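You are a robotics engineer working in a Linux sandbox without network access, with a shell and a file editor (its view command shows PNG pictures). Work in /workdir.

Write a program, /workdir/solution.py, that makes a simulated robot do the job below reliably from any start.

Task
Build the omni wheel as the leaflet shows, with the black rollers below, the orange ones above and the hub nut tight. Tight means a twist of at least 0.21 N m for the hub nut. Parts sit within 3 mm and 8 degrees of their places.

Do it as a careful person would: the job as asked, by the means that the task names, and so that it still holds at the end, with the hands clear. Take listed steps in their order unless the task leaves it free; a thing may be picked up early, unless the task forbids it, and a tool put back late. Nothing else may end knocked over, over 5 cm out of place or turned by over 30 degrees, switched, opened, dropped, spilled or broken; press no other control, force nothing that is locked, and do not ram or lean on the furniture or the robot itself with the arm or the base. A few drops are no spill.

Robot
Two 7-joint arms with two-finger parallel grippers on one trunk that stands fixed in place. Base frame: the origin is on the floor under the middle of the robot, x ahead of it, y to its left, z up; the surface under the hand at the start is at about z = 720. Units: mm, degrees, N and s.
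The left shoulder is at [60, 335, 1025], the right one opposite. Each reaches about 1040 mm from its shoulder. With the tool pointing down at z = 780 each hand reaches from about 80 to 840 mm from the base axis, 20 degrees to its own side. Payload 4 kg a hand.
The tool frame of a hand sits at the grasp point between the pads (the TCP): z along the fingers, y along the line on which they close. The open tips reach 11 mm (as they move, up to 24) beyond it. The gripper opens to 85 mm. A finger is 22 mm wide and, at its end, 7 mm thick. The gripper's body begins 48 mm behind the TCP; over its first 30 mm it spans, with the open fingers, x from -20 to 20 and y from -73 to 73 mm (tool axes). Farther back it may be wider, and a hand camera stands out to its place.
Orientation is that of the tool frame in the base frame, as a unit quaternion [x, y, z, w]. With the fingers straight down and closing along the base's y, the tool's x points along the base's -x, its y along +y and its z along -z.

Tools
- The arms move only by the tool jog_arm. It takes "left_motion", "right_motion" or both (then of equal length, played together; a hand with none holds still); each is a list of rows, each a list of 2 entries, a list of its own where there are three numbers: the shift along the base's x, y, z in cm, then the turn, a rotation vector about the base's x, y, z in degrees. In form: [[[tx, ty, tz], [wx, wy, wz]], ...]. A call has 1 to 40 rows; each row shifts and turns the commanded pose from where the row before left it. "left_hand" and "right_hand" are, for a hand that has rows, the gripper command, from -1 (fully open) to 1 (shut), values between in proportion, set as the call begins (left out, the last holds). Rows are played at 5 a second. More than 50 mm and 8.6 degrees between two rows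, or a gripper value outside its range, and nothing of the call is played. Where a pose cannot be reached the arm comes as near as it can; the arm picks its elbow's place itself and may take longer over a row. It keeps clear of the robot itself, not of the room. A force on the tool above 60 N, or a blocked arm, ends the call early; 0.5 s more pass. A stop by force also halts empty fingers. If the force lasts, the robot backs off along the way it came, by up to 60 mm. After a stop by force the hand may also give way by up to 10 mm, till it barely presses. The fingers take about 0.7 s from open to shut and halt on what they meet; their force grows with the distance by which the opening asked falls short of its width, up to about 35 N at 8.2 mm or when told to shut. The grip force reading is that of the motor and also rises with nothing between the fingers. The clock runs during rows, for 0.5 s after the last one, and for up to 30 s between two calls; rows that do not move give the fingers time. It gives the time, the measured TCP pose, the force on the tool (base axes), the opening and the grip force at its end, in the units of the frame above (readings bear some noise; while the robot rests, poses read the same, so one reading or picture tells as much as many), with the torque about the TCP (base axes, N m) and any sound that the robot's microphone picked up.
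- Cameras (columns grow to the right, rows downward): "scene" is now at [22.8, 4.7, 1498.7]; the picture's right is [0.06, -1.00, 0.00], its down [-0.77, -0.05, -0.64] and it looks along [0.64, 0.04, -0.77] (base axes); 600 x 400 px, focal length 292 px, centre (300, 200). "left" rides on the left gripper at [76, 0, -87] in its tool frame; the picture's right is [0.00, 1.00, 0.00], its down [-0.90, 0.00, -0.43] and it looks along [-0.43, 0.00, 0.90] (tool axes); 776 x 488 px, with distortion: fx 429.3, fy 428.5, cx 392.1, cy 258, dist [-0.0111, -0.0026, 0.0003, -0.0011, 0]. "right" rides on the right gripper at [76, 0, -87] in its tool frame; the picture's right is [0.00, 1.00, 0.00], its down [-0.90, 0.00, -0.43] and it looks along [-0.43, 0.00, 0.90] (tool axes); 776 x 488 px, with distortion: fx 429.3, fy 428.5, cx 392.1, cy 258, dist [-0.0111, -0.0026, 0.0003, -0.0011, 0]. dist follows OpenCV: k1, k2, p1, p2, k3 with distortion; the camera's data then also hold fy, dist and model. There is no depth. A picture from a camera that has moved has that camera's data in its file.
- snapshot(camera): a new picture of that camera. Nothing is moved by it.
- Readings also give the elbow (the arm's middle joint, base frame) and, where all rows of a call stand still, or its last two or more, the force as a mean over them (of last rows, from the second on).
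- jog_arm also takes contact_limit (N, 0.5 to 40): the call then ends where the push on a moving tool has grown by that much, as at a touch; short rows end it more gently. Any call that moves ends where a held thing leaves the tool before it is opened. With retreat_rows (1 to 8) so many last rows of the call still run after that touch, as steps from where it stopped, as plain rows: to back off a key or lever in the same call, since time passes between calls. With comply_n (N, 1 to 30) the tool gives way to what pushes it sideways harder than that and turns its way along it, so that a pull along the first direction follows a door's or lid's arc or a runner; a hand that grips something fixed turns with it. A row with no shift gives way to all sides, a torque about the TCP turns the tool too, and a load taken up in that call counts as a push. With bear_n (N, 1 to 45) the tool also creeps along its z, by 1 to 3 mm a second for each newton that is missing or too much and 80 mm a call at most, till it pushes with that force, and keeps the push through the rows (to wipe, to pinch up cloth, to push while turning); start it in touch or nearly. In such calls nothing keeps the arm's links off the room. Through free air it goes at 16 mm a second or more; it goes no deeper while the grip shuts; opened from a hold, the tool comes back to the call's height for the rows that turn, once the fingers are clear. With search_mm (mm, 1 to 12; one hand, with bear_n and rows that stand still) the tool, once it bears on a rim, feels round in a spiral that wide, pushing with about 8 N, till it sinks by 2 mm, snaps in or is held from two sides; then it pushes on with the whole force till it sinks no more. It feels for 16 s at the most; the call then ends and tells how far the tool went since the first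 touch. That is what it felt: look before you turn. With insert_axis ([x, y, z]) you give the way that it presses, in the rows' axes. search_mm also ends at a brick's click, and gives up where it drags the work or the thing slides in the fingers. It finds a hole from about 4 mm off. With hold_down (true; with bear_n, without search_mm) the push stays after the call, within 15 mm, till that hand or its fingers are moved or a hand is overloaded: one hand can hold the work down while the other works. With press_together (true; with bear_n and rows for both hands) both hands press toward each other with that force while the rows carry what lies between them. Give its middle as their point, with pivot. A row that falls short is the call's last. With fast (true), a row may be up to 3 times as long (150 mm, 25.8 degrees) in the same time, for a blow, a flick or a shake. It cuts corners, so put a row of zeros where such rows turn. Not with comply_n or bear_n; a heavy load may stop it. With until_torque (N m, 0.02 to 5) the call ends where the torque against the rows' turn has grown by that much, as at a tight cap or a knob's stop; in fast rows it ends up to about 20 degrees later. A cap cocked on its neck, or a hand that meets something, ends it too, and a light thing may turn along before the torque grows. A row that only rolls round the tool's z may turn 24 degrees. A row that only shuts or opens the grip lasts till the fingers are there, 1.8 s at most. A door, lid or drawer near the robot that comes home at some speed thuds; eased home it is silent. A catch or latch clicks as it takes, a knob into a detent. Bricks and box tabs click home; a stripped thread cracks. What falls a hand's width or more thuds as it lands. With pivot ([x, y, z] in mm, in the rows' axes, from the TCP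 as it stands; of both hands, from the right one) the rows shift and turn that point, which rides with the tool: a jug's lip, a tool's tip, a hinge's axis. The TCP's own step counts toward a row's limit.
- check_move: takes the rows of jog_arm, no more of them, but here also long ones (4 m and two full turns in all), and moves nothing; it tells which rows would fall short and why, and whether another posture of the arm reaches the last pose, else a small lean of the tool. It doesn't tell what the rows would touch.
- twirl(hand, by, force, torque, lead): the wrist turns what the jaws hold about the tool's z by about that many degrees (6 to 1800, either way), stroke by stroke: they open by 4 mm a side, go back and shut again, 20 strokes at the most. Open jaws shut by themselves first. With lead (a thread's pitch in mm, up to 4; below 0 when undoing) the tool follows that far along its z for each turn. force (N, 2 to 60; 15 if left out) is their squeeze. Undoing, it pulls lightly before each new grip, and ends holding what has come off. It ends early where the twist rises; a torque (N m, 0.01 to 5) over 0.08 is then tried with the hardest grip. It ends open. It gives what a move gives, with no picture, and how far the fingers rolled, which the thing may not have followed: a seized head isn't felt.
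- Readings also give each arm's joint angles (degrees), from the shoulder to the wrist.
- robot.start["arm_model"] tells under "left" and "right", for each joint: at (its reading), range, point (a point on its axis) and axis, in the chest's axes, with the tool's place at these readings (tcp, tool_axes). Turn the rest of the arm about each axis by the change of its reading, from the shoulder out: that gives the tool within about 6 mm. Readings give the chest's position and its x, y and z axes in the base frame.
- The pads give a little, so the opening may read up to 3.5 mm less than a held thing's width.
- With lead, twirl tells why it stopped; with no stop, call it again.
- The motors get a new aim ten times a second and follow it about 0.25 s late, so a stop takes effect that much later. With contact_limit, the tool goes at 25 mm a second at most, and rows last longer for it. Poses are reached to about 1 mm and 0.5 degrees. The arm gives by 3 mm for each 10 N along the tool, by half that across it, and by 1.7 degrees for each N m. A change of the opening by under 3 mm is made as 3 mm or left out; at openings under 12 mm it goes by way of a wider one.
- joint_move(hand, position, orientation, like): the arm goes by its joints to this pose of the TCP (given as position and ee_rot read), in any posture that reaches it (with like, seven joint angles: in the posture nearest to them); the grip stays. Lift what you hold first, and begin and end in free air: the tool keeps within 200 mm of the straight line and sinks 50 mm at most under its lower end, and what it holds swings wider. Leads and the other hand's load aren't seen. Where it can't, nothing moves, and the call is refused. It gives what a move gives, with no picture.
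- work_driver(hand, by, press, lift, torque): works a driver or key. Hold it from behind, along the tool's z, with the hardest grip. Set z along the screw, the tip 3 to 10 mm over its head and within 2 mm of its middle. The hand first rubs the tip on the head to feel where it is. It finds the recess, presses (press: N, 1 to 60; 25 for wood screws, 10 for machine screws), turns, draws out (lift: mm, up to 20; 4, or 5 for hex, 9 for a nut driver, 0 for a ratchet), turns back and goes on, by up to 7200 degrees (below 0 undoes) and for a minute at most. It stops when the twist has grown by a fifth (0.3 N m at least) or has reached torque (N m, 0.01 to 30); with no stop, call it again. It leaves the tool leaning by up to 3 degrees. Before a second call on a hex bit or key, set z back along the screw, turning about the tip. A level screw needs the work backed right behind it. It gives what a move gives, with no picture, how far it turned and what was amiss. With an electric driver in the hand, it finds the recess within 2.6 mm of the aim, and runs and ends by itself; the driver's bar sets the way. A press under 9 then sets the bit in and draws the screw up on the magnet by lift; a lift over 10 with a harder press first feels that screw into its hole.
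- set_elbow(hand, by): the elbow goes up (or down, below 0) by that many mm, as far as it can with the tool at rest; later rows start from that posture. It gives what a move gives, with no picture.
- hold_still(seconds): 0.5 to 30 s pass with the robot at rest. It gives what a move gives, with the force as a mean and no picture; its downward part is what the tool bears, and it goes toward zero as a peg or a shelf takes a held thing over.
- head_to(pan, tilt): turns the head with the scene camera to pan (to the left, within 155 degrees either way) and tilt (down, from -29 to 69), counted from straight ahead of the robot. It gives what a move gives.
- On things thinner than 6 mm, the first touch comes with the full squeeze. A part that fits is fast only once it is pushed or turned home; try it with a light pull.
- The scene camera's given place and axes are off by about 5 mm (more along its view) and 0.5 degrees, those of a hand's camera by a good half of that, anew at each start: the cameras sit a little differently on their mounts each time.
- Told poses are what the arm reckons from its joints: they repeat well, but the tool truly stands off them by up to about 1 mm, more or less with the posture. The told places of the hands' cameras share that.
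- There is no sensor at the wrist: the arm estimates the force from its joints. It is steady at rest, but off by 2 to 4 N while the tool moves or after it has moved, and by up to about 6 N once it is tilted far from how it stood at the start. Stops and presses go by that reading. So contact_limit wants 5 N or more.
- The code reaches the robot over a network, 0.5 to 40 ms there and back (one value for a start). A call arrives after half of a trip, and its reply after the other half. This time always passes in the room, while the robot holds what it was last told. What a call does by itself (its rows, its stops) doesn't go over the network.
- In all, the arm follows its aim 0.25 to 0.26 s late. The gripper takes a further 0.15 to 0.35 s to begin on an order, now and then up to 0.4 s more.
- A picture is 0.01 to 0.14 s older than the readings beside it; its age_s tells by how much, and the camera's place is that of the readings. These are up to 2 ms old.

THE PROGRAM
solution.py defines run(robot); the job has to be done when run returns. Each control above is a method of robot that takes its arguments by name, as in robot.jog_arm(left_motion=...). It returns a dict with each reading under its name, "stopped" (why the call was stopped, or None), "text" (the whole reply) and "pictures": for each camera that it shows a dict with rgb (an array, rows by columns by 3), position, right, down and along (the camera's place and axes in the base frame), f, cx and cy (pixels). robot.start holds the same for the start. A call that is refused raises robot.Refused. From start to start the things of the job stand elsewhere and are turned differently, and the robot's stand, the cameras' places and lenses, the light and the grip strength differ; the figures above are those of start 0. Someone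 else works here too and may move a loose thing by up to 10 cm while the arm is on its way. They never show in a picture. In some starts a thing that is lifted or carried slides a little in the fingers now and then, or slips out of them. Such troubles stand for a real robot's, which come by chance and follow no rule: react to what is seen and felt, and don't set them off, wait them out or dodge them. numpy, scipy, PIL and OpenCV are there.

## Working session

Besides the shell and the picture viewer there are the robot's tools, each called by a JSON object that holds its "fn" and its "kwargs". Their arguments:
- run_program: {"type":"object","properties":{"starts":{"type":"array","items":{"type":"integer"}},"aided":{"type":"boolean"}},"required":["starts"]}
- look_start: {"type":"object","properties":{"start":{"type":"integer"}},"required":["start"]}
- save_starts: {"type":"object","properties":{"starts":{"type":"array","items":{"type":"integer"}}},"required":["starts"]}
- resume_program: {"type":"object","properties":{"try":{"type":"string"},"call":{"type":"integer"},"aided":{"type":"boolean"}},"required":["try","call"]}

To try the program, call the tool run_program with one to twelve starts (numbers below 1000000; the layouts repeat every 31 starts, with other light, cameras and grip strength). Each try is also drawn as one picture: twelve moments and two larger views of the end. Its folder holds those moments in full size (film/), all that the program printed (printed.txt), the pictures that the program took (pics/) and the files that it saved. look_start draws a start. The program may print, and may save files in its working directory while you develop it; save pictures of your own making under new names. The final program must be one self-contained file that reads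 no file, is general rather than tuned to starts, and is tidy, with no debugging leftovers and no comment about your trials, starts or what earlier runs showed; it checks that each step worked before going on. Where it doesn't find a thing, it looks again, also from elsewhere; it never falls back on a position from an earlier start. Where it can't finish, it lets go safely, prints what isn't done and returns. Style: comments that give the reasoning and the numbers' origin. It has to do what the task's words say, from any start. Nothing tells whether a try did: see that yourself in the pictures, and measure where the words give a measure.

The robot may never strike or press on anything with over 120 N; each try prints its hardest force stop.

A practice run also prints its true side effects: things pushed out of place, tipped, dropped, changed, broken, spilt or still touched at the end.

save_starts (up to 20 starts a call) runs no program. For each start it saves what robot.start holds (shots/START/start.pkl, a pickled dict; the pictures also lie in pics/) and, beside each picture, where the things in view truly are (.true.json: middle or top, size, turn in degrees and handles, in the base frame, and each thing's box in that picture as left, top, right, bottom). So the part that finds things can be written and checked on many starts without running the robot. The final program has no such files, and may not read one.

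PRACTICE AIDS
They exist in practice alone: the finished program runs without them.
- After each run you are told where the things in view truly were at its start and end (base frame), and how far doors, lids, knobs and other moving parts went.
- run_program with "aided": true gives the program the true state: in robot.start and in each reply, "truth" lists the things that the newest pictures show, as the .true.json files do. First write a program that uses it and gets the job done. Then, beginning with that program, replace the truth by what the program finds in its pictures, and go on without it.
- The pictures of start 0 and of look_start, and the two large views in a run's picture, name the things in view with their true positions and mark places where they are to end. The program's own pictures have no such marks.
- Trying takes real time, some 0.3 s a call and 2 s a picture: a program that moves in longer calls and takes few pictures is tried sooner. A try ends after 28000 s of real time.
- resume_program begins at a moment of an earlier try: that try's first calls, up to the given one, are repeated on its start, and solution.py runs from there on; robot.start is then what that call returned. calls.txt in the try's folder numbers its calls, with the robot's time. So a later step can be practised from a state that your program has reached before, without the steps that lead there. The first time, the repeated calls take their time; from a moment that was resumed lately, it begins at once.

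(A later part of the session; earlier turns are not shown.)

View /tmp/a.png

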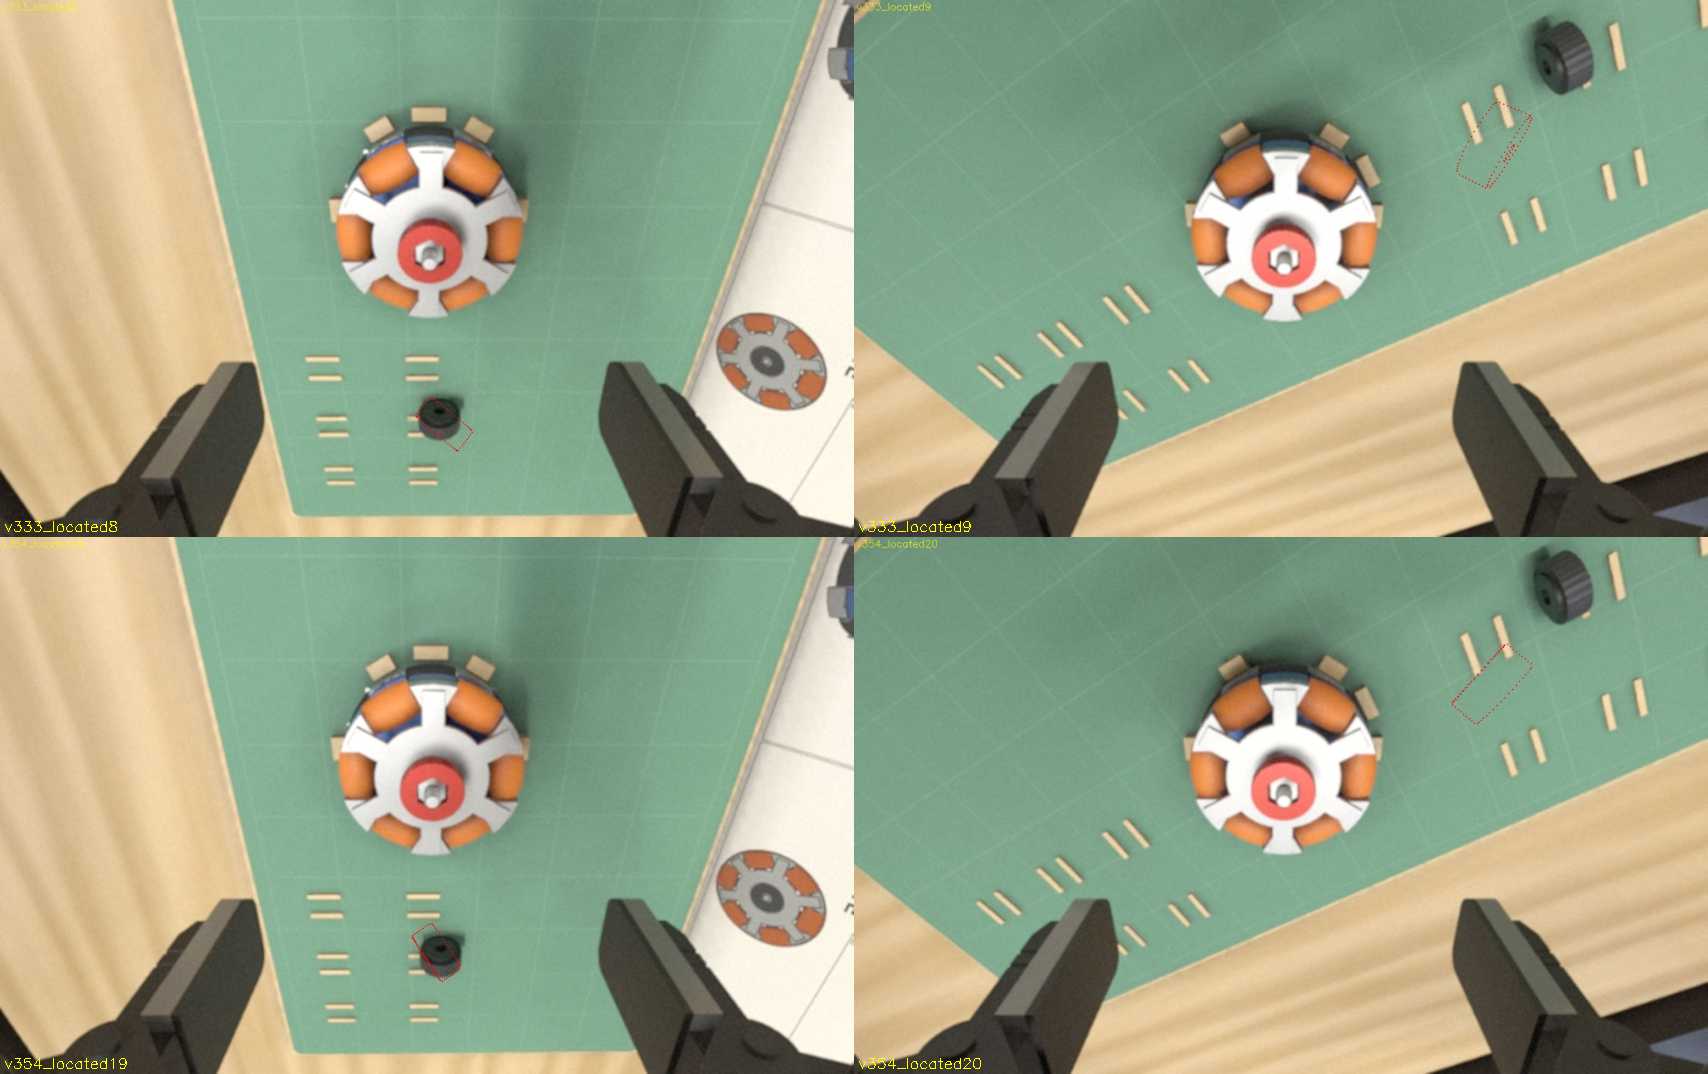

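```bash
cd /workdir; wc -l src/*.py; cat src/p0_head.py src/p4_arm.py
```

```text
   14 src/p0_head.py
  329 src/p1_shapes.py
  224 src/p2_vision.py
  186 src/p3_things.py
  255 src/p4_arm.py
  211 src/p5_world.py
  612 src/p6_job.py
   62 src/p9_debug.py
 1893 total
"""Builds the omni wheel of the leaflet with two arms.

Units are mm, degrees, N and s; poses are 4 x 4 matrices in the base frame.
"""
from contextlib import suppress
from dataclasses import dataclass, replace
from functools import cached_property, lru_cache
from itertools import product

import cv2
import numpy as np
from scipy.optimize import linear_sum_assignment
from scipy.spatial.transform import Rotation



# ---------------------------------------------------------------- arms

class Trouble(Exception):
    """A step did not work out as it should; `place` is where a part may have gone astray."""

    def __init__(self, message, place=None):
        super().__init__(message)
        self.place = place


DOWN = turn("y", 180)                           # fingers down, the camera on the robot's side
UPPER_ARM, FOREARM, HAND = 421.0, 314.0, 309.6  # between the joints' axes, from the arm model
HULL = [(105, 25, -74), (105, -25, -74), (105, 0, -130), (0, 73, -48), (0, -73, -48), (-45, 0, -78)]
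STILL = [[0, 0, 0], [0, 0, 0]]
PITCH = 1.25                                    # of the stud's thread (M8)


def lean_and_yaw(tool):
    """Splits an orientation into the shortest lean from straight down, and a turn before that."""
    axis = np.cross([0, 0, -1], tool[:3, 2])
    lean = axis / max(norm(axis), 1e-9) * np.degrees(np.arcsin(min(norm(axis), 1)))
    return lean, azimuth((spin(-lean) @ tool[:3, :3] @ DOWN[:3, :3].T)[:, 0])


def row(step, rotation=(0, 0, 0)):
    return [[float(mm) / 10 for mm in step], [float(degrees) for degrees in rotation]]


def row_between(start, end):
    return row(end[:3, 3] - start[:3, 3], turn_between(start, end))


class Arm:
    def __init__(self, robot, readings, side):
        self.robot, self.readings, self.side = robot, readings, side
        self.outward = 1 if side == "left" else -1
        self.shoulder = np.array(readings["chest position"]) + [60, 335 * self.outward, 0]
        self.told_mount = self.mount = inv(self.tool) @ told_camera(readings["pictures"][side])
        self.home = {"position": self.read("position").tolist(), "orientation": self.read("ee_rot").tolist(),
                     "like": self.read("joint angles").tolist()}
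        self.aim = self.tool  # the commanded pose, which rows start from; it is not told, so it is tracked
        self.parked = False
        self.load = None      # the held part, with its frame relative to the tool
        self.limit = np.inf   # the x that the hand has to stay short of
        self.width = 480.0    # how far to its side the elbow may go
        self.shunned = []     # poses that it has failed to reach
        self.stalled = False  # a move has failed since it was last at home

    def read(self, name):
        return np.array(self.readings[f"{self.side}_{name}"], float)

    @property
    def tool(self):
        return pose(self.read("position"), Rotation.from_quat(self.read("ee_rot")).as_matrix())

    @property
    def opening(self):
        return float(self.read("opening"))

    @property
    def roll(self):
        """The last joint's angle; the two arms are mirror images."""
        return -self.outward * self.read("joint angles")[6]

    @property
    def elbow_room(self):
        return self.width - self.outward * self.read("elbow")[1]

    @property
    def astray(self):
        """Whether it may be in a posture that the model below does not cover, such as with the wrist bent back."""
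        return self.stalled or self.read("joint angles")[5] * np.sign(self.home["like"][5]) < 0

    def call(self, control, **arguments):
        try:
            reply = getattr(self.robot, control)(**arguments)
        except self.robot.Refused as refusal:
            raise Trouble(f"{control} was refused: {refusal}") from refusal
        self.readings.update(reply)
        trace(self, control, arguments, reply)  # DEBUG
        return reply

    def view(self, picture):
        # The camera's axes are told with more digits than the tool's quaternion.
        tool = pose(self.read("position"), (told_camera(picture) @ inv(self.told_mount))[:3, :3])
        return View(picture, tool, self.mount, self.opening)

    def look(self):
        return self.view(self.call("snapshot", camera=self.side)["pictures"][self.side])

    # ------------------------------------------------------------ planning

    def span(self, tool):
        """Length and direction of the line from shoulder to wrist, and the direction straight up from it."""
        line = tool[:3, 3] - HAND * tool[:3, 2] - self.shoulder
        along = line / norm(line)
        above = np.array([0, 0, 1]) - along * along[2]
        return norm(line), along, above / norm(above)

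    def posture(self, tool, swivel=15.0):
        """The wrist's distance from the shoulder and its twist, bend and roll at a tool pose.

        `swivel` is the angle by which the elbow is swung outward from its highest place.
        """
        reach, along, above = self.span(tool)
        above = spin(-self.outward * swivel * along) @ above
        slope = np.arccos(np.clip((FOREARM ** 2 + reach ** 2 - UPPER_ARM ** 2) / (2 * FOREARM * reach), -1, 1))
        forearm = along * np.cos(slope) - above * np.sin(slope)
        under = -along * np.sin(slope) - above * np.cos(slope)
        twist = azimuth([tool[:3, 2] @ under, tool[:3, 2] @ np.cross(forearm, under)])
        bend = np.degrees(np.arccos(np.clip(forearm @ tool[:3, 2], -1, 1)))
        return reach, twist, bend, azimuth(forearm @ tool[:3, :2])

    def strain(self, tool):
        """0 for an easy pose, about 1 for each limit that it comes close to.

        The limits: a straight arm (735 mm), a straight or folded wrist (0, 117), the roll's
        ends (175), the other arm's side and the leaflet.
        """
        across = -min(self.outward * tool[1, 3], self.outward * (tool[1, 3] - HAND * tool[1, 2]))
        beyond = apply(tool, HULL)[:, 0].max() - self.limit
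        strains = []
        for swivel in (0, 35):
            reach, twist, bend, roll = self.posture(tool, swivel)
            excess = [(reach - 660) / 50, (reach - 715) / 5, (40 - bend) / 35, (bend - 95) / 12,
                      (abs(twist) - 70) / 70, (abs(roll) - 140) / 25, (across - 100) / 150, (beyond + 15) / 8]
            strains.append((np.maximum(excess, 0) ** 2).sum())
        return max(strains) + sum(4 * np.exp(-(norm(tool[:3, 3] - failed[:3, 3]) / 80) ** 2
                                             - (norm(turn_between(tool, failed)) / 20) ** 2)
                                  for failed in self.shunned)

    def way(self, start, end, pace, via=(), point=np.zeros(3)):
        """Tool poses, a row apart, that take a point of the tool straight or through the places `via`.

        Meanwhile the hand turns evenly, round the side that its roll joint allows.
        """
        (lean, yaw), (last_lean, last_yaw) = lean_and_yaw(start), lean_and_yaw(end)
        roll = self.posture(end)[3] - self.roll - wrap(self.posture(start)[3] - self.roll)
        by = roll + wrap(last_yaw - yaw - roll)
        if abs(wrap(by)) < 15:  # no full circle for a small correction
            by = wrap(by)
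        places = np.array([apply(start, point), *via, apply(end, point)])
        lengths = np.r_[0, np.cumsum(norm(np.diff(places, axis=0), axis=1))]
        count = int(np.ceil(max(lengths[-1] / pace, (abs(by) + norm(last_lean - lean)) / 8, 1)))
        return [pose([np.interp(t * lengths[-1], lengths, values) for values in places.T],
                     spin(lean + t * (last_lean - lean))) @ turn("z", yaw + t * by) @ DOWN @ shift(*-point)
                for t in np.arange(1, count + 1) / count]

    def straight(self, stops, pace):
        return [step for start, end in zip(stops, stops[1:]) for step in self.way(start, end, pace)]

    # ------------------------------------------------------------ moving

    def jog(self, rows, opening=None, **options):
        """Plays the rows; returns why they were stopped, or None."""
        if opening is not None:
            options[f"{self.side}_hand"] = float(np.clip(1 - (opening + 0.3) / 42.5, -1, 1))
        self.parked = False
        stopped = None
        while rows and not stopped:
            some, rows = rows[:40], rows[40:]
            stopped = self.call("jog_arm", **{f"{self.side}_motion": some}, **options)["stopped"]
            for step, rotation in some:
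                self.aim = pose(self.aim[:3, 3] + 10 * np.array(step), spin(rotation) @ self.aim[:3, :3])
        if stopped and "row's line" in stopped and not np.any([step[:2] for step, _ in some]):
            self.aim[2, 3] = self.tool[2, 3]
        elif stopped:
            self.aim = self.tool
        # The pads give by 3.5 mm at the most.
        if self.load and (self.opening < self.load.kind.width - 6 or "left the tool" in (stopped or "")):
            lost, self.load = self.load, None
            raise Trouble(f"the {lost.kind.name} slipped out of the fingers", apply(self.tool, lost.place))
        return stopped

    def heed_reading(self):
        """In free air the readings scatter round the commanded pose, so they keep its track true."""
        error, angle = self.tool[:3, 3] - self.aim[:3, 3], turn_between(self.aim, self.tool)
        gain = 0.25 if norm(error) < 2 else 1
        self.aim = pose(self.aim[:3, 3] + gain * error, spin(gain * angle) @ self.aim[:3, :3])

    def tend_elbow(self):
        """The arm shares every turn of the hand with its elbow, which then stays where it has swung to."""
        _, along, above = self.span(self.tool)
        elbow = self.read("elbow") - self.shoulder
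        swivel = azimuth([elbow @ above, -self.outward * elbow @ np.cross(along, above)])
        if self.elbow_room < 70 or not -20 < swivel < 45:
            self.call("set_elbow", hand=self.side, by=200)

    def follow(self, way, opening=None):
        """Goes along a way through free air, in legs that are too short for the elbow to swing far."""
        while way:
            rows = [row_between(start, end) for start, end in zip([self.aim, *way], way)]
            # The elbow moves by up to 0.6 of the hand's level way, and by 2 mm for each degree.
            swings = np.cumsum([6 * norm(step[:2]) + 2 * norm(rotation) for step, rotation in rows])
            if swings[-1] > 50:
                self.tend_elbow()
            count = max(np.searchsorted(swings, np.clip(self.elbow_room, 50, 250)), 1)
            *rows, last = rows[:count]
            easing = [(np.array(last) * share).tolist() for share in (0.65, 0.35, 0, 0)]
            stopped = self.jog(rows + easing, opening)
            self.heed_reading()
            end, goal, way, opening = way[count - 1], way[-1], way[count:], None
            if stopped or norm(self.tool[:3, 3] - end[:3, 3]) > 6 or norm(turn_between(self.tool, end)) > 3:
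                self.shunned.append(goal)
                self.aim, self.stalled = self.tool, True
                raise Trouble(f"the {self.side} arm does not reach {np.round(goal[:3, 3])} ({stopped or 'too far'})",
                              self.tool[:3, 3])

    def move(self, *stops, opening=None, pace=35.0):
        self.follow(self.straight([self.aim, *stops], pace), opening)

    def go_home(self):
        """Takes up the posture of the start again."""
        self.call("joint_move", hand=self.side, **self.home)
        self.aim, self.stalled, self.parked = self.tool, False, False

    def line_up(self, target, tolerance=0.3):
        """Brings the TCP within the tolerance of the vertical through the target.

        The joints go in steps of about 0.1 degrees, which leaves the TCP up to 0.7 mm off, and
        small shifts do not help. A slight rocking of the hand makes the steps fall differently.
        """
        self.move(target, pace=6)
        for attempt in range(16):
            if norm(self.tool[:2, 3] - target[:2, 3]) < tolerance * (1 + attempt / 12):
                break
            rocked = pose(target[:3, 3], spin([*turned((0.15, 0), 137.5 * attempt), 0]) @ target[:3, :3])
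            self.jog([row_between(self.aim, rocked), STILL])
            self.heed_reading()

    def feel(self, way, pace, limit=7, wiggle=0):
        """Shifts the hand in rows of `pace` mm until it touches; returns where it was meant to end."""
        end, count = self.aim[:3, 3] + way, max(1, int(np.ceil(norm(way) / pace)))
        yaws = np.diff(wiggle * np.sin(np.arange(count + 1) * np.pi / 2))
        self.jog([row(np.array(way) / count, (0, 0, yaw)) for yaw in yaws], contact_limit=limit)
        return end

    def lower(self, floor, pace=1.2, **options):
        """Goes straight down until the TCP is at that height or touches; returns how far it fell short."""
        self.feel([0, 0, floor - self.aim[2, 3]], pace, **options)
        return self.tool[2, 3] - floor

    def release(self, spare):
        self.load = None
        self.jog([STILL], opening=self.opening + 1 + spare)  # 1: the pads spring back

    def twirl(self, by, torque):
        """Turns a nut, down for `by` above 0; tells whether the twist rose to the torque."""
        self.load = None
        stopped = self.call("twirl", hand=self.side, by=by, force=15, torque=torque,
                            lead=float(np.copysign(PITCH, by)))["stopped"]
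        self.aim = self.tool
        return "torque asked" in (stopped or "")
```

```bash
cd /workdir; cat src/p5_world.py
```

```text
# ---------------------------------------------------------------- what stands where

TABLE = 720.0  # as the task gives it
BOARD = 20.0   # the board under the mat, as a first guess of the mat's height
SEATED = 3.6   # a seated roller's axle lies this far below the posts' tops
FREE = 72.0    # the fingers need the mat free out to this radius round the wheel's axis
# The leaflet's order on the shaft, and the heights at which the undersides come to rest.
SEATS = {MIDDLE_PLATE: 15.0, COVER_PLATE: 40.0, THRUST_COLLAR: 56.0, HUB_NUT: 65.0}


class Wheel:
    """The spindle plate in its jig and what has been built on it, with frames relative to it."""

    def __init__(self, frame):
        self.frame = frame
        self.stack = []    # the parts on the shaft
        self.rollers = {}  # by the angle of their slot

    @property
    def open_slots(self):
        """The slots that no plate covers yet; the upper ones lie between the lower ones."""
        return (range(30, 360, 60), range(0, 360, 60), (), (), ())[len(self.stack)]

    @property
    def empty_slots(self):
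        return [angle for angle in self.open_slots if angle not in self.rollers]

    @property
    def next_kind(self):
        return (ROLLERS if self.empty_slots else (*SEATS, None))[len(self.stack)]

    @property
    def count(self):
        return len(self.stack) + len(self.rollers)

    @property
    def parts(self):
        """What is firm enough to tell the wheel's pose; the rollers have play."""
        return alone(BASE) + [body for part in self.stack for body in part.bodies]

    @property
    def screens(self):
        return [(JIG, self.frame)] + placed([body for roller in self.rollers.values() for body in roller.bodies],
                                            self.frame)

    @property
    def bodies(self):
        return placed(self.parts, self.frame) + self.screens

    def distance(self, place):
        return norm(place[:2] - self.frame[:2, 3])

    def slot(self, angle):
        """A roller's pose with its axle level with the posts' tops, x along the rim, y inward."""
        plate, top = (self.stack[0].frame, MIDDLE_HEIGHT) if self.stack else (np.eye(4), BASE_HEIGHT)
        return plate @ turn("z", angle) @ shift(SLOT_RADIUS, 0, top) @ turn("z", 90)

    def measure(self, view, screens=(), spread=(3, 3, 1, 0.3, 0.3, 3), least=0.45):
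        """Its pose as this view has it, slight lean included; it has a millimetre of play in the jig."""
        screens = self.screens + list(screens)
        frame = search(view, self.parts, [self.frame], grid(4, 4, 0, step=0.5), screens)
        frame, share = fit([view], self.parts, frame, spread, screens)
        log("wheel", six(frame), share)  # DEBUG
        if share < least:
            raise Trouble("the wheel does not look as it should", self.frame[:3, 3])
        self.frame = upright(frame)
        return frame

    def register(self, views, screens=(), least=0.45):
        """Corrects the views' cameras so that they all agree on the wheel's pose."""
        for view, frame in [(view, self.measure(view, screens, least=least)) for view in views]:
            view.frame = self.frame @ inv(frame) @ view.frame

    def check_slots(self, views):
        """Finds out which open slots hold a roller that has dropped in on both pins."""
        for angle in self.open_slots:
            seated = Thing(ROLLERS[len(self.stack)], up(-SEATED, self.slot(angle)))
            self.rollers.pop(angle, None)
            expected = self.frame @ seated.frame
            # One view can't tell height: there a roller that is not down seems to lie 2 mm aside.
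            spread = (2, 2, 0.3 if len(views) == 1 else 2, 0.01, 2, 3)
            seen = fit_part(views, seated.kind, expected, spread, self.bodies, axes=expected[:3, :3])
            off = inv(expected) @ seen.frame
            if seen.share > 0.2: log("   slot", angle, six(off), seen.share, FILLS[-1])  # DEBUG
            if seen.share > 0.45 and (abs(off[:3, 3]) < (1.4, 1.8, 1.5)).all() and norm(turn_between(expected, seen.frame)) < 5:
                self.rollers[angle] = seated

    def on_shaft(self, views, kind, heights, yaws=(0,)):
        """Fits a part that hangs on the shaft or the stud at about one of these heights."""
        trials = [self.frame @ shift(z=height) @ turn("z", yaw) for height in heights for yaw in yaws]
        frame = search(views[0], kind.parts, trials, grid(0, 0, 2, step=0.5), self.bodies)
        spread = (0.3, 0.3, 2, 1, 1, 3 if kind.period else 0.01)
        thing = fit_part(views, kind, frame, spread, self.bodies)
        log("   shaft", kind.name, six(inv(self.frame) @ thing.frame), thing.share, FILLS[-1])  # DEBUG
        show(views[0], [thing.bodies], "shaft", self.bodies)  # DEBUG
        return thing

    def gap(self, thing):
        """How far a part on the shaft is above its seat."""
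        return thing.place[2] - self.frame[2, 3] - SEATS[thing.kind]

    def take_on(self, thing):
        """Counts a part as built in if it is seen down on its seat."""
        if thing.share > FOUND and abs(self.gap(thing)) < 1.5 and tilt(thing.frame) < 2.5:
            yaw = wrap(azimuth((inv(self.frame) @ thing.frame)[:, 0]), 60)
            self.stack.append(Thing(thing.kind, shift(z=SEATS[thing.kind]) @ turn("z", yaw)))
            return True
        return False


def outline_of_mat(views, level):
    points = [np.empty((0, 2))]
    for view in views:
        green = cv2.morphologyEx((norm(view.colours[..., :2], axis=2) < 0.15).astype(np.uint8),
                                 cv2.MORPH_OPEN, np.ones((3, 3)))
        outlines = cv2.findContours(green, cv2.RETR_EXTERNAL, cv2.CHAIN_APPROX_SIMPLE)[0]
        if outlines:
            points.append(view.on_level(max(outlines, key=cv2.contourArea), level)[:, :2])
    box = cv2.minAreaRect(np.vstack(points).astype(np.float32))
    if not 200 < min(box[1]) < 450:  # it is 300 by 600
        raise Trouble("the mat is not to be seen")
    return cv2.boxPoints(box)


class Bench:
    """The mat and the parts that lie about."""

    def __init__(self):
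        self.mat, self.level = None, TABLE + BOARD  # its corners and its height
        self.loose = []
        self.cradles = []  # the places of the low blocks in which the rollers are laid out

    @property
    def middle(self):
        return np.array([*self.mat.mean(0), self.level])

    def inside(self, place):
        """How far a place lies within the mat's edge."""
        return cv2.pointPolygonTest(self.mat, (float(place[0]), float(place[1])), True)

    def on_leaflet(self, place):
        """The leaflet stands behind the mat, and its drawings can pass for parts."""
        return place[0] > self.mat[:, 0].max() + 30

    def all_of(self, kind):
        return [thing for thing in self.loose if thing.kind is kind]

    def forget(self, thing):
        self.loose = [other for other in self.loose if not other.overlaps(thing)]

    def add(self, thing):
        self.forget(thing)
        self.loose.insert(0, thing)

    def patches(self, view, kinds, wheel):
        """Where a view has the colour of a part that would lie flat on the mat."""
        covered = view.silhouette(wheel.bodies if wheel else [])
        found = [(kind, place) for kind in kinds for place in patches(view, kind, self.level, covered)
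                 if self.inside(place) > -5]
        if wheel:  # a part that went astray may have rolled off onto the table
            found += [(wheel.next_kind, place) for place in patches(view, wheel.next_kind, TABLE, covered)
                      if self.inside(place) < 0 and not self.on_leaflet(place)]
        return [Thing(kind, shift(*place)) for kind, place in found if not wheel or wheel.distance(place) > RIM]

    def notice(self, views, kinds, wheel=None):
        """Takes note of the parts that lie flat in the views, and of those that are gone.

        Returns the patches of colour that nothing explains.
        """
        screens, hints, found, kept = wheel.bodies if wheel else [], [], [], []
        for view in views:
            seen = self.patches(view, kinds, wheel)
            for thing in self.loose:
                in_sight = view.shows(thing.place + np.c_[ring(thing.kind.radius, 8), np.zeros(8)], screens).all()
                if in_sight and not any(patch.kind is thing.kind and patch.overlaps(thing) for patch in seen):
                    self.forget(thing)
            hints += seen
            found += [recognise(view, patch.kind, patch.place, screens) for patch in seen]
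        for thing in sorted(found, key=lambda thing: -thing.share):
            if thing.share > FOUND + 0.05 and not any(map(thing.overlaps, kept)):
                kept.append(thing)
                self.add(thing)
        for view in views: show(view, [thing.bodies for thing in kept], "notice")  # DEBUG
        return [patch for patch in hints if not any(map(patch.overlaps, self.loose))]

    def crowding(self, tool, opening, wheel, but=None):
        """0 where the hand has room at a grasp, 1 where it comes within 2 mm of something."""
        bodies = wheel.bodies + [body for thing in self.loose if not (but and thing.overlaps(but))
                                 for body in thing.bodies]
        points = [apply(frame, shape.points[::3]) for shape, frame in bodies]
        if but and but.place[2] < self.level - 5:  # down on the table, the board's edge is in the way too
            corners = np.c_[self.mat, [self.level] * 4]
            points += [np.linspace(corner, corners[i - 1], 200) for i, corner in enumerate(corners)]
        points = apply(inv(tool), np.vstack(points))
        points = points[norm(points, axis=1) < 170]
        fingers, drawn = finger_shape(round(opening))
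        # The hand's body is known only roughly, so it gets three times the room.
        body = np.r_[PALM.distance(points), apply(tool, HULL)[:, 2] - self.level]
        room = np.r_[fingers.distance(apply(inv(drawn), points)), body / 3].min()
        return max(2 - room / 2, 0) ** 2

    def free_places(self, kind, wheel):
        """Places on the mat where a part would have 12 mm of room all round, or else the roomiest."""
        places = np.array([place for place in self.middle + grid(300, 300, 0, step=15) + [0, 0, kind.rest]
                           if self.inside(place) > kind.radius + 8])
        taken = ([(thing.place, thing.kind.radius) for thing in self.loose] + [(wheel.frame[:3, 3], FREE)]
                 + [(place, ROLLER_LENGTH / 2) for place in self.cradles])
        room = np.min([norm((places - place)[:, :2], axis=1) - radius for place, radius in taken], 0)
        return places[room > min(kind.radius + 12, room.max() - 3)]
```

```bash
cd /workdir; sed -n 1,330p src/p6_job.py
```

```text
# ---------------------------------------------------------------- the job

SPARE = 9.0    # the fingers come down this much wider than a part
LOW = 45.0     # a part carried this far over the mat clears all that lies there, and can't fall far
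CLEAR = 88.0   # fingertips or a part this far over the mat pass the stud
AWKWARD = 3.0  # a grasp that costs more is at the arm's very limits or has no room
# N m. The twist is only estimated from the joints, so even the least that counts lies over the 0.21
# of the task; the pads slip on the nut at 0.3 to 0.5, as strong as the gripper is.
TWIST, LEAST_TWIST = 0.38, 0.25
# The hand's pitches for building a part in, the best first. They let the camera see both the part
# and its place, and keep the fingers clear of the posts; the nut has to be turned, so it needs 0.
PITCHES = {BLACK_ROLLER: (33,), ORANGE_ROLLER: (33,), MIDDLE_PLATE: (-8, -14, -20, 0),
           COVER_PLATE: (-8, -14, -20, 0), THRUST_COLLAR: (25, 33, 15), HUB_NUT: (0,)}


@dataclass(frozen=True, eq=False)
class Grip:
    tool: np.ndarray  # its pose in the part's frame
    width: float
    spare: float = SPARE


@dataclass(frozen=True, eq=False)
class Plan:
    cost: float
    arm: Arm
    thing: Thing
    grip: Grip
    goal: np.ndarray = None  # the part's frame on the wheel
    slot: int = None


def cheapest(plans):
    return min(plans, key=lambda plan: plan.cost)


def grasp(kind, pitch, side=0):
    """The grip that closes along a part's y, turned by `side` about its z.

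    A pitch above 0 leans the hand away from its camera. The lower round corner of the pads
    (radius 5.5) is put on the part's middle, so that they bear on as much of its height as can be.
    """
    width = ROLLER_LENGTH if kind in ROLLERS and side % 180 else kind.width
    corner = 5.5 * np.clip(pitch / 15, -1, 1)
    height = kind.grip + 5.5 + (5.5 - abs(corner)) * abs(np.sin(np.radians(pitch)))
    return Grip(turn("z", side) @ shift(z=height) @ turn("y", pitch) @ DOWN @ shift(corner, 0, 5.5 - tip_reach(width)),
                width)


def sides(kind):
    """The turns at which a part can be gripped; on the middle plate the fingers go in front of the gaps."""
    return range(30, 360, 60) if kind is MIDDLE_PLATE else range(0, 360, 90 if kind in ROLLERS else 20)


def round_circle(start, end, radius, sense):
    """Corners of the shortest way between two points that passes a circle round the origin in that sense."""
    first, last = (np.degrees(np.arccos(min(radius / norm(point), 1))) for point in (start, end))
    sweep = sense * (azimuth(end) - azimuth(start)) % 360 - first - last
    return [turned((radius, 0), azimuth(start) + sense * (first + angle)) for angle in np.arange(0, sweep, 15)]


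class Job:
    def __init__(self, robot):
        readings = dict(robot.start)
        self.robot = robot
        self.arms = [Arm(robot, readings, side) for side in ("left", "right")]
        self.bench, self.wheel = Bench(), None
        self.doubts = []  # places where a part may have gone astray
        self.stuck = 0    # rounds since the last part went in
        self.random = np.random.default_rng(0)

    def jitter(self):
        """A random cost that makes repeated attempts differ."""
        return self.random.uniform(0, 0.15 * min(self.stuck, 6))

    # ------------------------------------------------------------ moving

    def raised(self, tool, height=CLEAR):
        return up(max(self.bench.level + height + 28 - tool[2, 3], 0), tool)  # 28: the leaning fingertips

    def withdraw(self, arm, height=CLEAR):
        arm.move(self.raised(arm.aim, height), pace=20)

    def park(self, arm):
        """Ahead of its own shoulder, out of the other arm's way, with no more of a turn than is needed."""
        if not arm.parked:
            spots = [shift(330, 450 * arm.outward, self.bench.level + 200) @ turn("z", yaw * arm.outward) @ DOWN
                     for yaw in range(90, 271, 30)]
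            arm.move(self.raised(arm.aim), min(spots, key=lambda spot: abs(arm.posture(spot)[3] - arm.roll)))
            arm.parked = True

    def other(self, arm):
        return self.arms[arm is self.arms[0]]

    def unwind(self, arm):
        """Takes an arm back to the posture of the start, from high enough for its swing."""
        with suppress(Trouble):  # from such a posture, a move need not end exactly
            self.withdraw(arm, 200)
        if arm.tool[2, 3] > self.bench.level + 200:
            with suppress(Trouble):  # if it can't now, it is tried again in the next round
                self.park(self.other(arm))
                arm.go_home()

    def travel(self, arm, target, opening):
        """Takes an empty hand up, across and down."""
        self.park(self.other(arm))
        arm.move(self.raised(arm.aim), self.raised(target), target, opening=opening)

    def carry(self, arm, target):
        """Takes the held part low over the mat and round the wheel, where a slip does no harm.

        It goes over the wheel only where it comes from there, or the arm can't get round.
        """
        load, axis, pace = arm.load, self.wheel.frame[:2, 3], 25
        radius = RIM + load.kind.radius + 6

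        def at(height, tool):
            return up(self.bench.level + height + load.kind.rest - apply(tool, load.place)[2], tool)

        def above(height, tool):
            return max(at(height, tool), tool, key=lambda frame: frame[2, 3])

        ways = [(1, arm.straight([arm.aim, above(CLEAR, arm.aim), above(CLEAR, target), target], pace))]
        start, end = (apply(tool, load.place)[:2] - axis for tool in (arm.aim, target))
        if norm(start) > radius:
            outward = end if norm(end) > 20 else start
            outside = outward / norm(outward) * max(radius, norm(end))
            first, entry = at(LOW, arm.aim), shift(*(outside - end)) @ target
            for sense in (1, -1):
                via = [(*(axis + corner), apply(first, load.place)[2])
                       for corner in round_circle(start, outside, radius, sense)]
                ways.append((0, arm.straight([arm.aim, first], pace)
                             + arm.way(first, at(LOW, entry), pace, via, load.place)
                             + arm.straight([at(LOW, entry), above(LOW, entry), target], pace)))
        costs = [cost + max(map(arm.strain, way)) + len(way) / 200 for cost, way in ways]
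        log("carry", np.array(costs))  # DEBUG
        arm.follow(ways[np.argmin(costs)][1])

    # ------------------------------------------------------------ looking

    def look_at(self, target, distance, arms=None, slant=0, unlike=None):
        """A view of a place from that distance and slant, in which it shows above the fingers."""
        options = []
        for arm in arms or self.arms:
            for yaw, pitch in product(range(0, 360, 30), (-15, -5, 10, 25)):
                tool = turn("z", yaw) @ turn("y", pitch) @ DOWN
                camera = tool @ arm.mount
                tool = shift(*(target - apply(camera, [0, -0.12 * distance, distance]))) @ tool
                cost = ((np.degrees(np.arccos(-camera[2, 2])) - slant) / 20) ** 2 + arm.strain(tool)
                cost += 0.3 * arm.parked + norm(turn_between(arm.tool, tool)) / 300 + self.jitter()
                if unlike:
                    cost += 8 * max(0.8 - norm(camera[:3, 2] - unlike.frame[:3, 2]), 0) ** 2  # 0.8: 47 degrees apart
                options.append((cost, arm, tool))
        _, arm, tool = min(options, key=lambda option: option[0])
        self.travel(arm, tool, opening=85)
        return arm.look()

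    def look_twice(self, place):
        first = self.look_at(place, 260, slant=30)
        return [first, self.look_at(place, 260, slant=30, unlike=first)]

    def take_mat(self, views):
        self.bench.mat = outline_of_mat(views, self.bench.level)
        for arm in self.arms:
            arm.limit = self.bench.mat[:, 0].max() + 50  # the leaflet stands 55 mm behind the mat
            arm.width = (arm.outward * self.bench.mat[:, 1]).max() + 270  # a wall may stand at the table's end

    def prepare(self):
        """Finds the mat, the hand cameras' true places and the kit."""
        pictures = self.robot.start["pictures"]
        scene = pictures["scene"]
        if self.stuck:
            for arm in self.arms:
                self.park(arm)
            self.arms[0].call("head_to", pan=(0, 30, -30)[(self.stuck - 1) % 3], tilt=50)
            scene = self.arms[0].call("snapshot", camera="scene")["pictures"]["scene"]
        self.take_mat([View(scene)])
        views = []
        for arm in self.arms:
            view = self.look_at(self.bench.middle + [0, 130 * arm.outward, 0], 380, [arm])
            mount, share = find_mount([pictures[arm.side], view.picture], arm.opening, arm.told_mount)
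            log("mount", (mount - arm.told_mount)[:3, 3], share)  # DEBUG
            if share < 0.7:
                raise Trouble(f"the {arm.side} camera does not show the pads")
            arm.mount, view.frame = mount, view.tool @ mount
            views.append(view)
        self.take_mat(views)
        self.bench.notice(views, (*PITCHES, BASE_PLATE))
        if not self.bench.all_of(BASE_PLATE):
            raise Trouble("the spindle plate is not to be seen")
        wheel = Wheel(surest(self.bench.all_of(BASE_PLATE)).frame)
        wheel.measure(self.look_at(apply(wheel.frame, [0, 0, 10]), 230), spread=(5, 5, 5, 0.3, 0.3, 5))
        self.wheel, self.bench.level = wheel, wheel.frame[2, 3]
        self.bench.loose = [thing for thing in self.bench.loose if thing.kind is not BASE_PLATE]
        self.bench.cradles = [thing.place for thing in self.bench.loose if thing.kind in ROLLERS]
        log("loose", len(self.bench.loose), "mat", self.bench.mat.min(0), self.bench.mat.max(0))  # DEBUG

    def missing(self):
        """Whether fewer of the parts that come next are known than are needed."""
        return len(self.bench.all_of(self.wheel.next_kind)) < max(len(self.wheel.empty_slots), 1)

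    def examine(self, views, place):
        """Looks for a next part that does not lie flat."""
        kind = self.wheel.next_kind
        known = self.wheel.bodies + [body for thing in self.bench.loose for body in thing.bodies]
        built = [Thing(part.kind, self.wheel.frame @ part.frame) for part in self.wheel.rollers.values()]
        alike = [body for thing in built + self.bench.loose for body in thing.bodies
                 if (thing.kind.colour, thing.kind.shades) == (kind.colour, kind.shades)]
        floor = self.bench.level if self.bench.inside(place) > 0 else TABLE
        thing = locate(views, kind, np.array([*place[:2], floor]), known, alike)
        log("located", kind.name, six(thing.frame), thing.share)  # DEBUG
        for view in views: show(view, [thing.bodies], "located", known)  # DEBUG
        if thing.share > FOUND and not self.bench.on_leaflet(thing.place):
            self.bench.add(thing)

    def search(self, spots):
        for spot in spots:
            if self.missing():
                view = self.look_at(np.array([*spot[:2], self.bench.level]), 350)
                hints = self.bench.notice([view], PITCHES, self.wheel)
                for place in [hint.place for hint in hints if hint.kind is self.wheel.next_kind][:2]:
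                    if self.missing():
                        self.examine(self.look_twice(place), place)

    def take_stock(self):
        """Finds out from two sides what is on the wheel and what lies by it."""
        wheel, kind = self.wheel, self.wheel.next_kind
        views = self.look_twice(apply(wheel.frame, [0, 0, 30]))
        wheel.register(views, least=0.3)  # a part that is not known yet may hide much of it
        if kind in ROLLERS:
            wheel.check_slots(views)
        self.bench.notice(views, PITCHES, wheel)
        for thing in self.in_the_way():  # one view may mistake something on the wheel for a part behind it
            self.bench.forget(thing)
            if (seen := refit(views, thing, wheel.bodies)).share > FOUND:
                self.bench.add(seen)
        if kind not in ROLLERS and self.missing():
            thing = wheel.on_shaft(views, kind, np.arange(SEATS[kind], STUD_TOP + 2, 4), range(0, kind.period or 1, 10))
            if kind is not HUB_NUT and wheel.take_on(thing):
                return
            if thing.share > FOUND:
                self.bench.add(thing)
        elif kind not in ROLLERS and not self.in_the_way():
            wheel.check_slots(views)
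        if self.missing():
            self.examine(views, wheel.frame[:3, 3])

    def find_next(self):
        """Sees to it that the parts that come next are known."""
        halves, corners = [(0, 130, 0), (0, -130, 0)], list(product((-100, 100), (230, -230), (0,)))
        self.search(self.bench.middle + np.array(halves))
        if self.missing():
            self.take_stock()
        self.search(self.bench.middle + np.array(corners))
        if not self.bench.all_of(self.wheel.next_kind):
            raise Trouble(f"no {self.wheel.next_kind.name} is to be seen")

    def measure_held(self, arm, view):
        """The held part's pose; it may have slid along the pads or swung between them."""
        kind, expected, closing = arm.load.kind, view.tool @ arm.load.frame, view.tool[:3, 1]
        axes = Rotation.align_vectors([closing, [0, 0, 1]], np.eye(3)[1:], [np.inf, 1])[0].as_matrix()
        swings = (0,) if kind in RINGS else (0, -5, 5)  # a ring's outline tells too little of its lean
        yaws = np.arange(-7.5, 8, 2.5) if kind.period == 60 else (0,)
        trials = [pose(expected[:3, 3], spin(swing * closing) @ spin([0, 0, yaw]) @ expected[:3, :3])
                  for swing, yaw in product(swings, yaws)]
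        found = search(view, kind.parts, trials, (grid(4, 0, 4, step=0.5) + [0, 0, 3]) @ view.tool[:3, :3].T)
        spread = ((4, 0.3, 2, 0.01, 3, 0.5) if kind in ROLLERS else
                  (4, 0.3, 2, 0.5, 0.3 if kind in RINGS else 3, 5 if kind.period else 0.01))
        held = surest(Thing(kind, *fit([view], kind.parts, guess, spread, expected=expected, axes=axes))
                      for guess in (expected, found))
        if kind is THRUST_COLLAR:
            held.frame = true_collar(view, held.frame)
        log("held", six(inv(expected) @ held.frame), held.share)  # DEBUG
        if held.share < 0.45:
            show(view, [held.bodies], "badhold")  # DEBUG
            raise Trouble(f"the {kind.name} does not sit in the fingers as it should")
        arm.load = Thing(kind, inv(view.tool) @ held.frame)
        return held

    def aim_at(self, arm, goal):
        """The tool pose that brings the held part to a frame on the wheel, from one picture of both.

        Errors of the camera's place then cancel, and so does the wheel's seeming lean.
        """
        view = arm.look()
        held = self.measure_held(arm, view)
        seen = self.wheel.measure(view, held.bodies)
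        show(view, [held.bodies, placed(self.wheel.parts, seen)], "hover", held.bodies + self.wheel.screens)  # DEBUG
        return pose(apply(seen, goal[:3, 3]), (self.wheel.frame @ goal)[:3, :3]) @ inv(arm.load.frame)

    # ------------------------------------------------------------ picking up and putting down

    def pick_plan(self, arm, thing, grip):
        tool = thing.frame @ grip.tool
        cost = arm.strain(up(LOW, tool)) + self.bench.crowding(tool, grip.width + grip.spare, self.wheel, thing)
        return Plan(cost + self.jitter(), arm, thing, grip)

    def easiest_pick(self, thing):
        """For merely moving a part, the hand may lean more and take a roller by its pins."""
        pitches = (0, -15, 15, -25, 25) if thing.kind in PLATES else (25, 33, 15, 0, 50)
        plans = [(self.pick_plan(arm, thing, grasp(thing.kind, pitch, side)), pitches.index(pitch))
                 for arm, pitch, side in product(self.arms, pitches, sides(thing.kind))]
        return cheapest(replace(plan, cost=plan.cost + 0.1 * rank + 0.3 * (plan.grip.width != thing.kind.width))
                        for plan, rank in plans)

    def pick_from_within(self, roller):
        """A roller that has fallen between the posts and the shaft is taken by its upper half, with the
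        hand leaning so far that one finger comes in through an empty gap and the other passes the shaft."""
        grips = [Grip(shift(along, 0, 4) @ grasp(roller.kind, 0, side).tool, width=17.7, spare=4.5)
                 for along, side in product((0, -5, 5, -10, 10), (0, 180))]
        return cheapest(self.pick_plan(arm, Thing(roller.kind, roller.frame @ turn("x", lean)), grip)
                        for arm, lean, grip in product(self.arms, (30, 35, 40, -30, -35, -40), grips))

    def pick(self, plan):
        arm, thing, grip, kind = plan.arm, plan.thing, plan.grip, plan.thing.kind
        log("pick", kind.name, arm.side, round(plan.cost, 2), six(thing.frame), plan.slot)  # DEBUG
        if self.bench.crowding(thing.frame @ grip.tool, grip.width + grip.spare / 2, self.wheel, thing) > 4:
            raise Trouble(f"the fingers have no room at the {kind.name}", thing.place)
        self.travel(arm, thing.frame @ up(30, grip.tool), opening=grip.width + grip.spare)
        view = arm.look()
        seen = recognise(view, kind, thing.place, self.wheel.bodies)
        if seen.share < FOUND + 0.1 or tilt(thing.frame) > 3:
            seen = surest([seen, refit([view], thing, self.wheel.bodies)])
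        log("seen", six(seen.frame), seen.share)  # DEBUG
        show(view, [seen.bodies], "pick", self.wheel.bodies)  # DEBUG
        self.bench.forget(thing)
        if seen.share < FOUND:
            raise Trouble(f"the {kind.name} is no longer where it was", thing.place)
```

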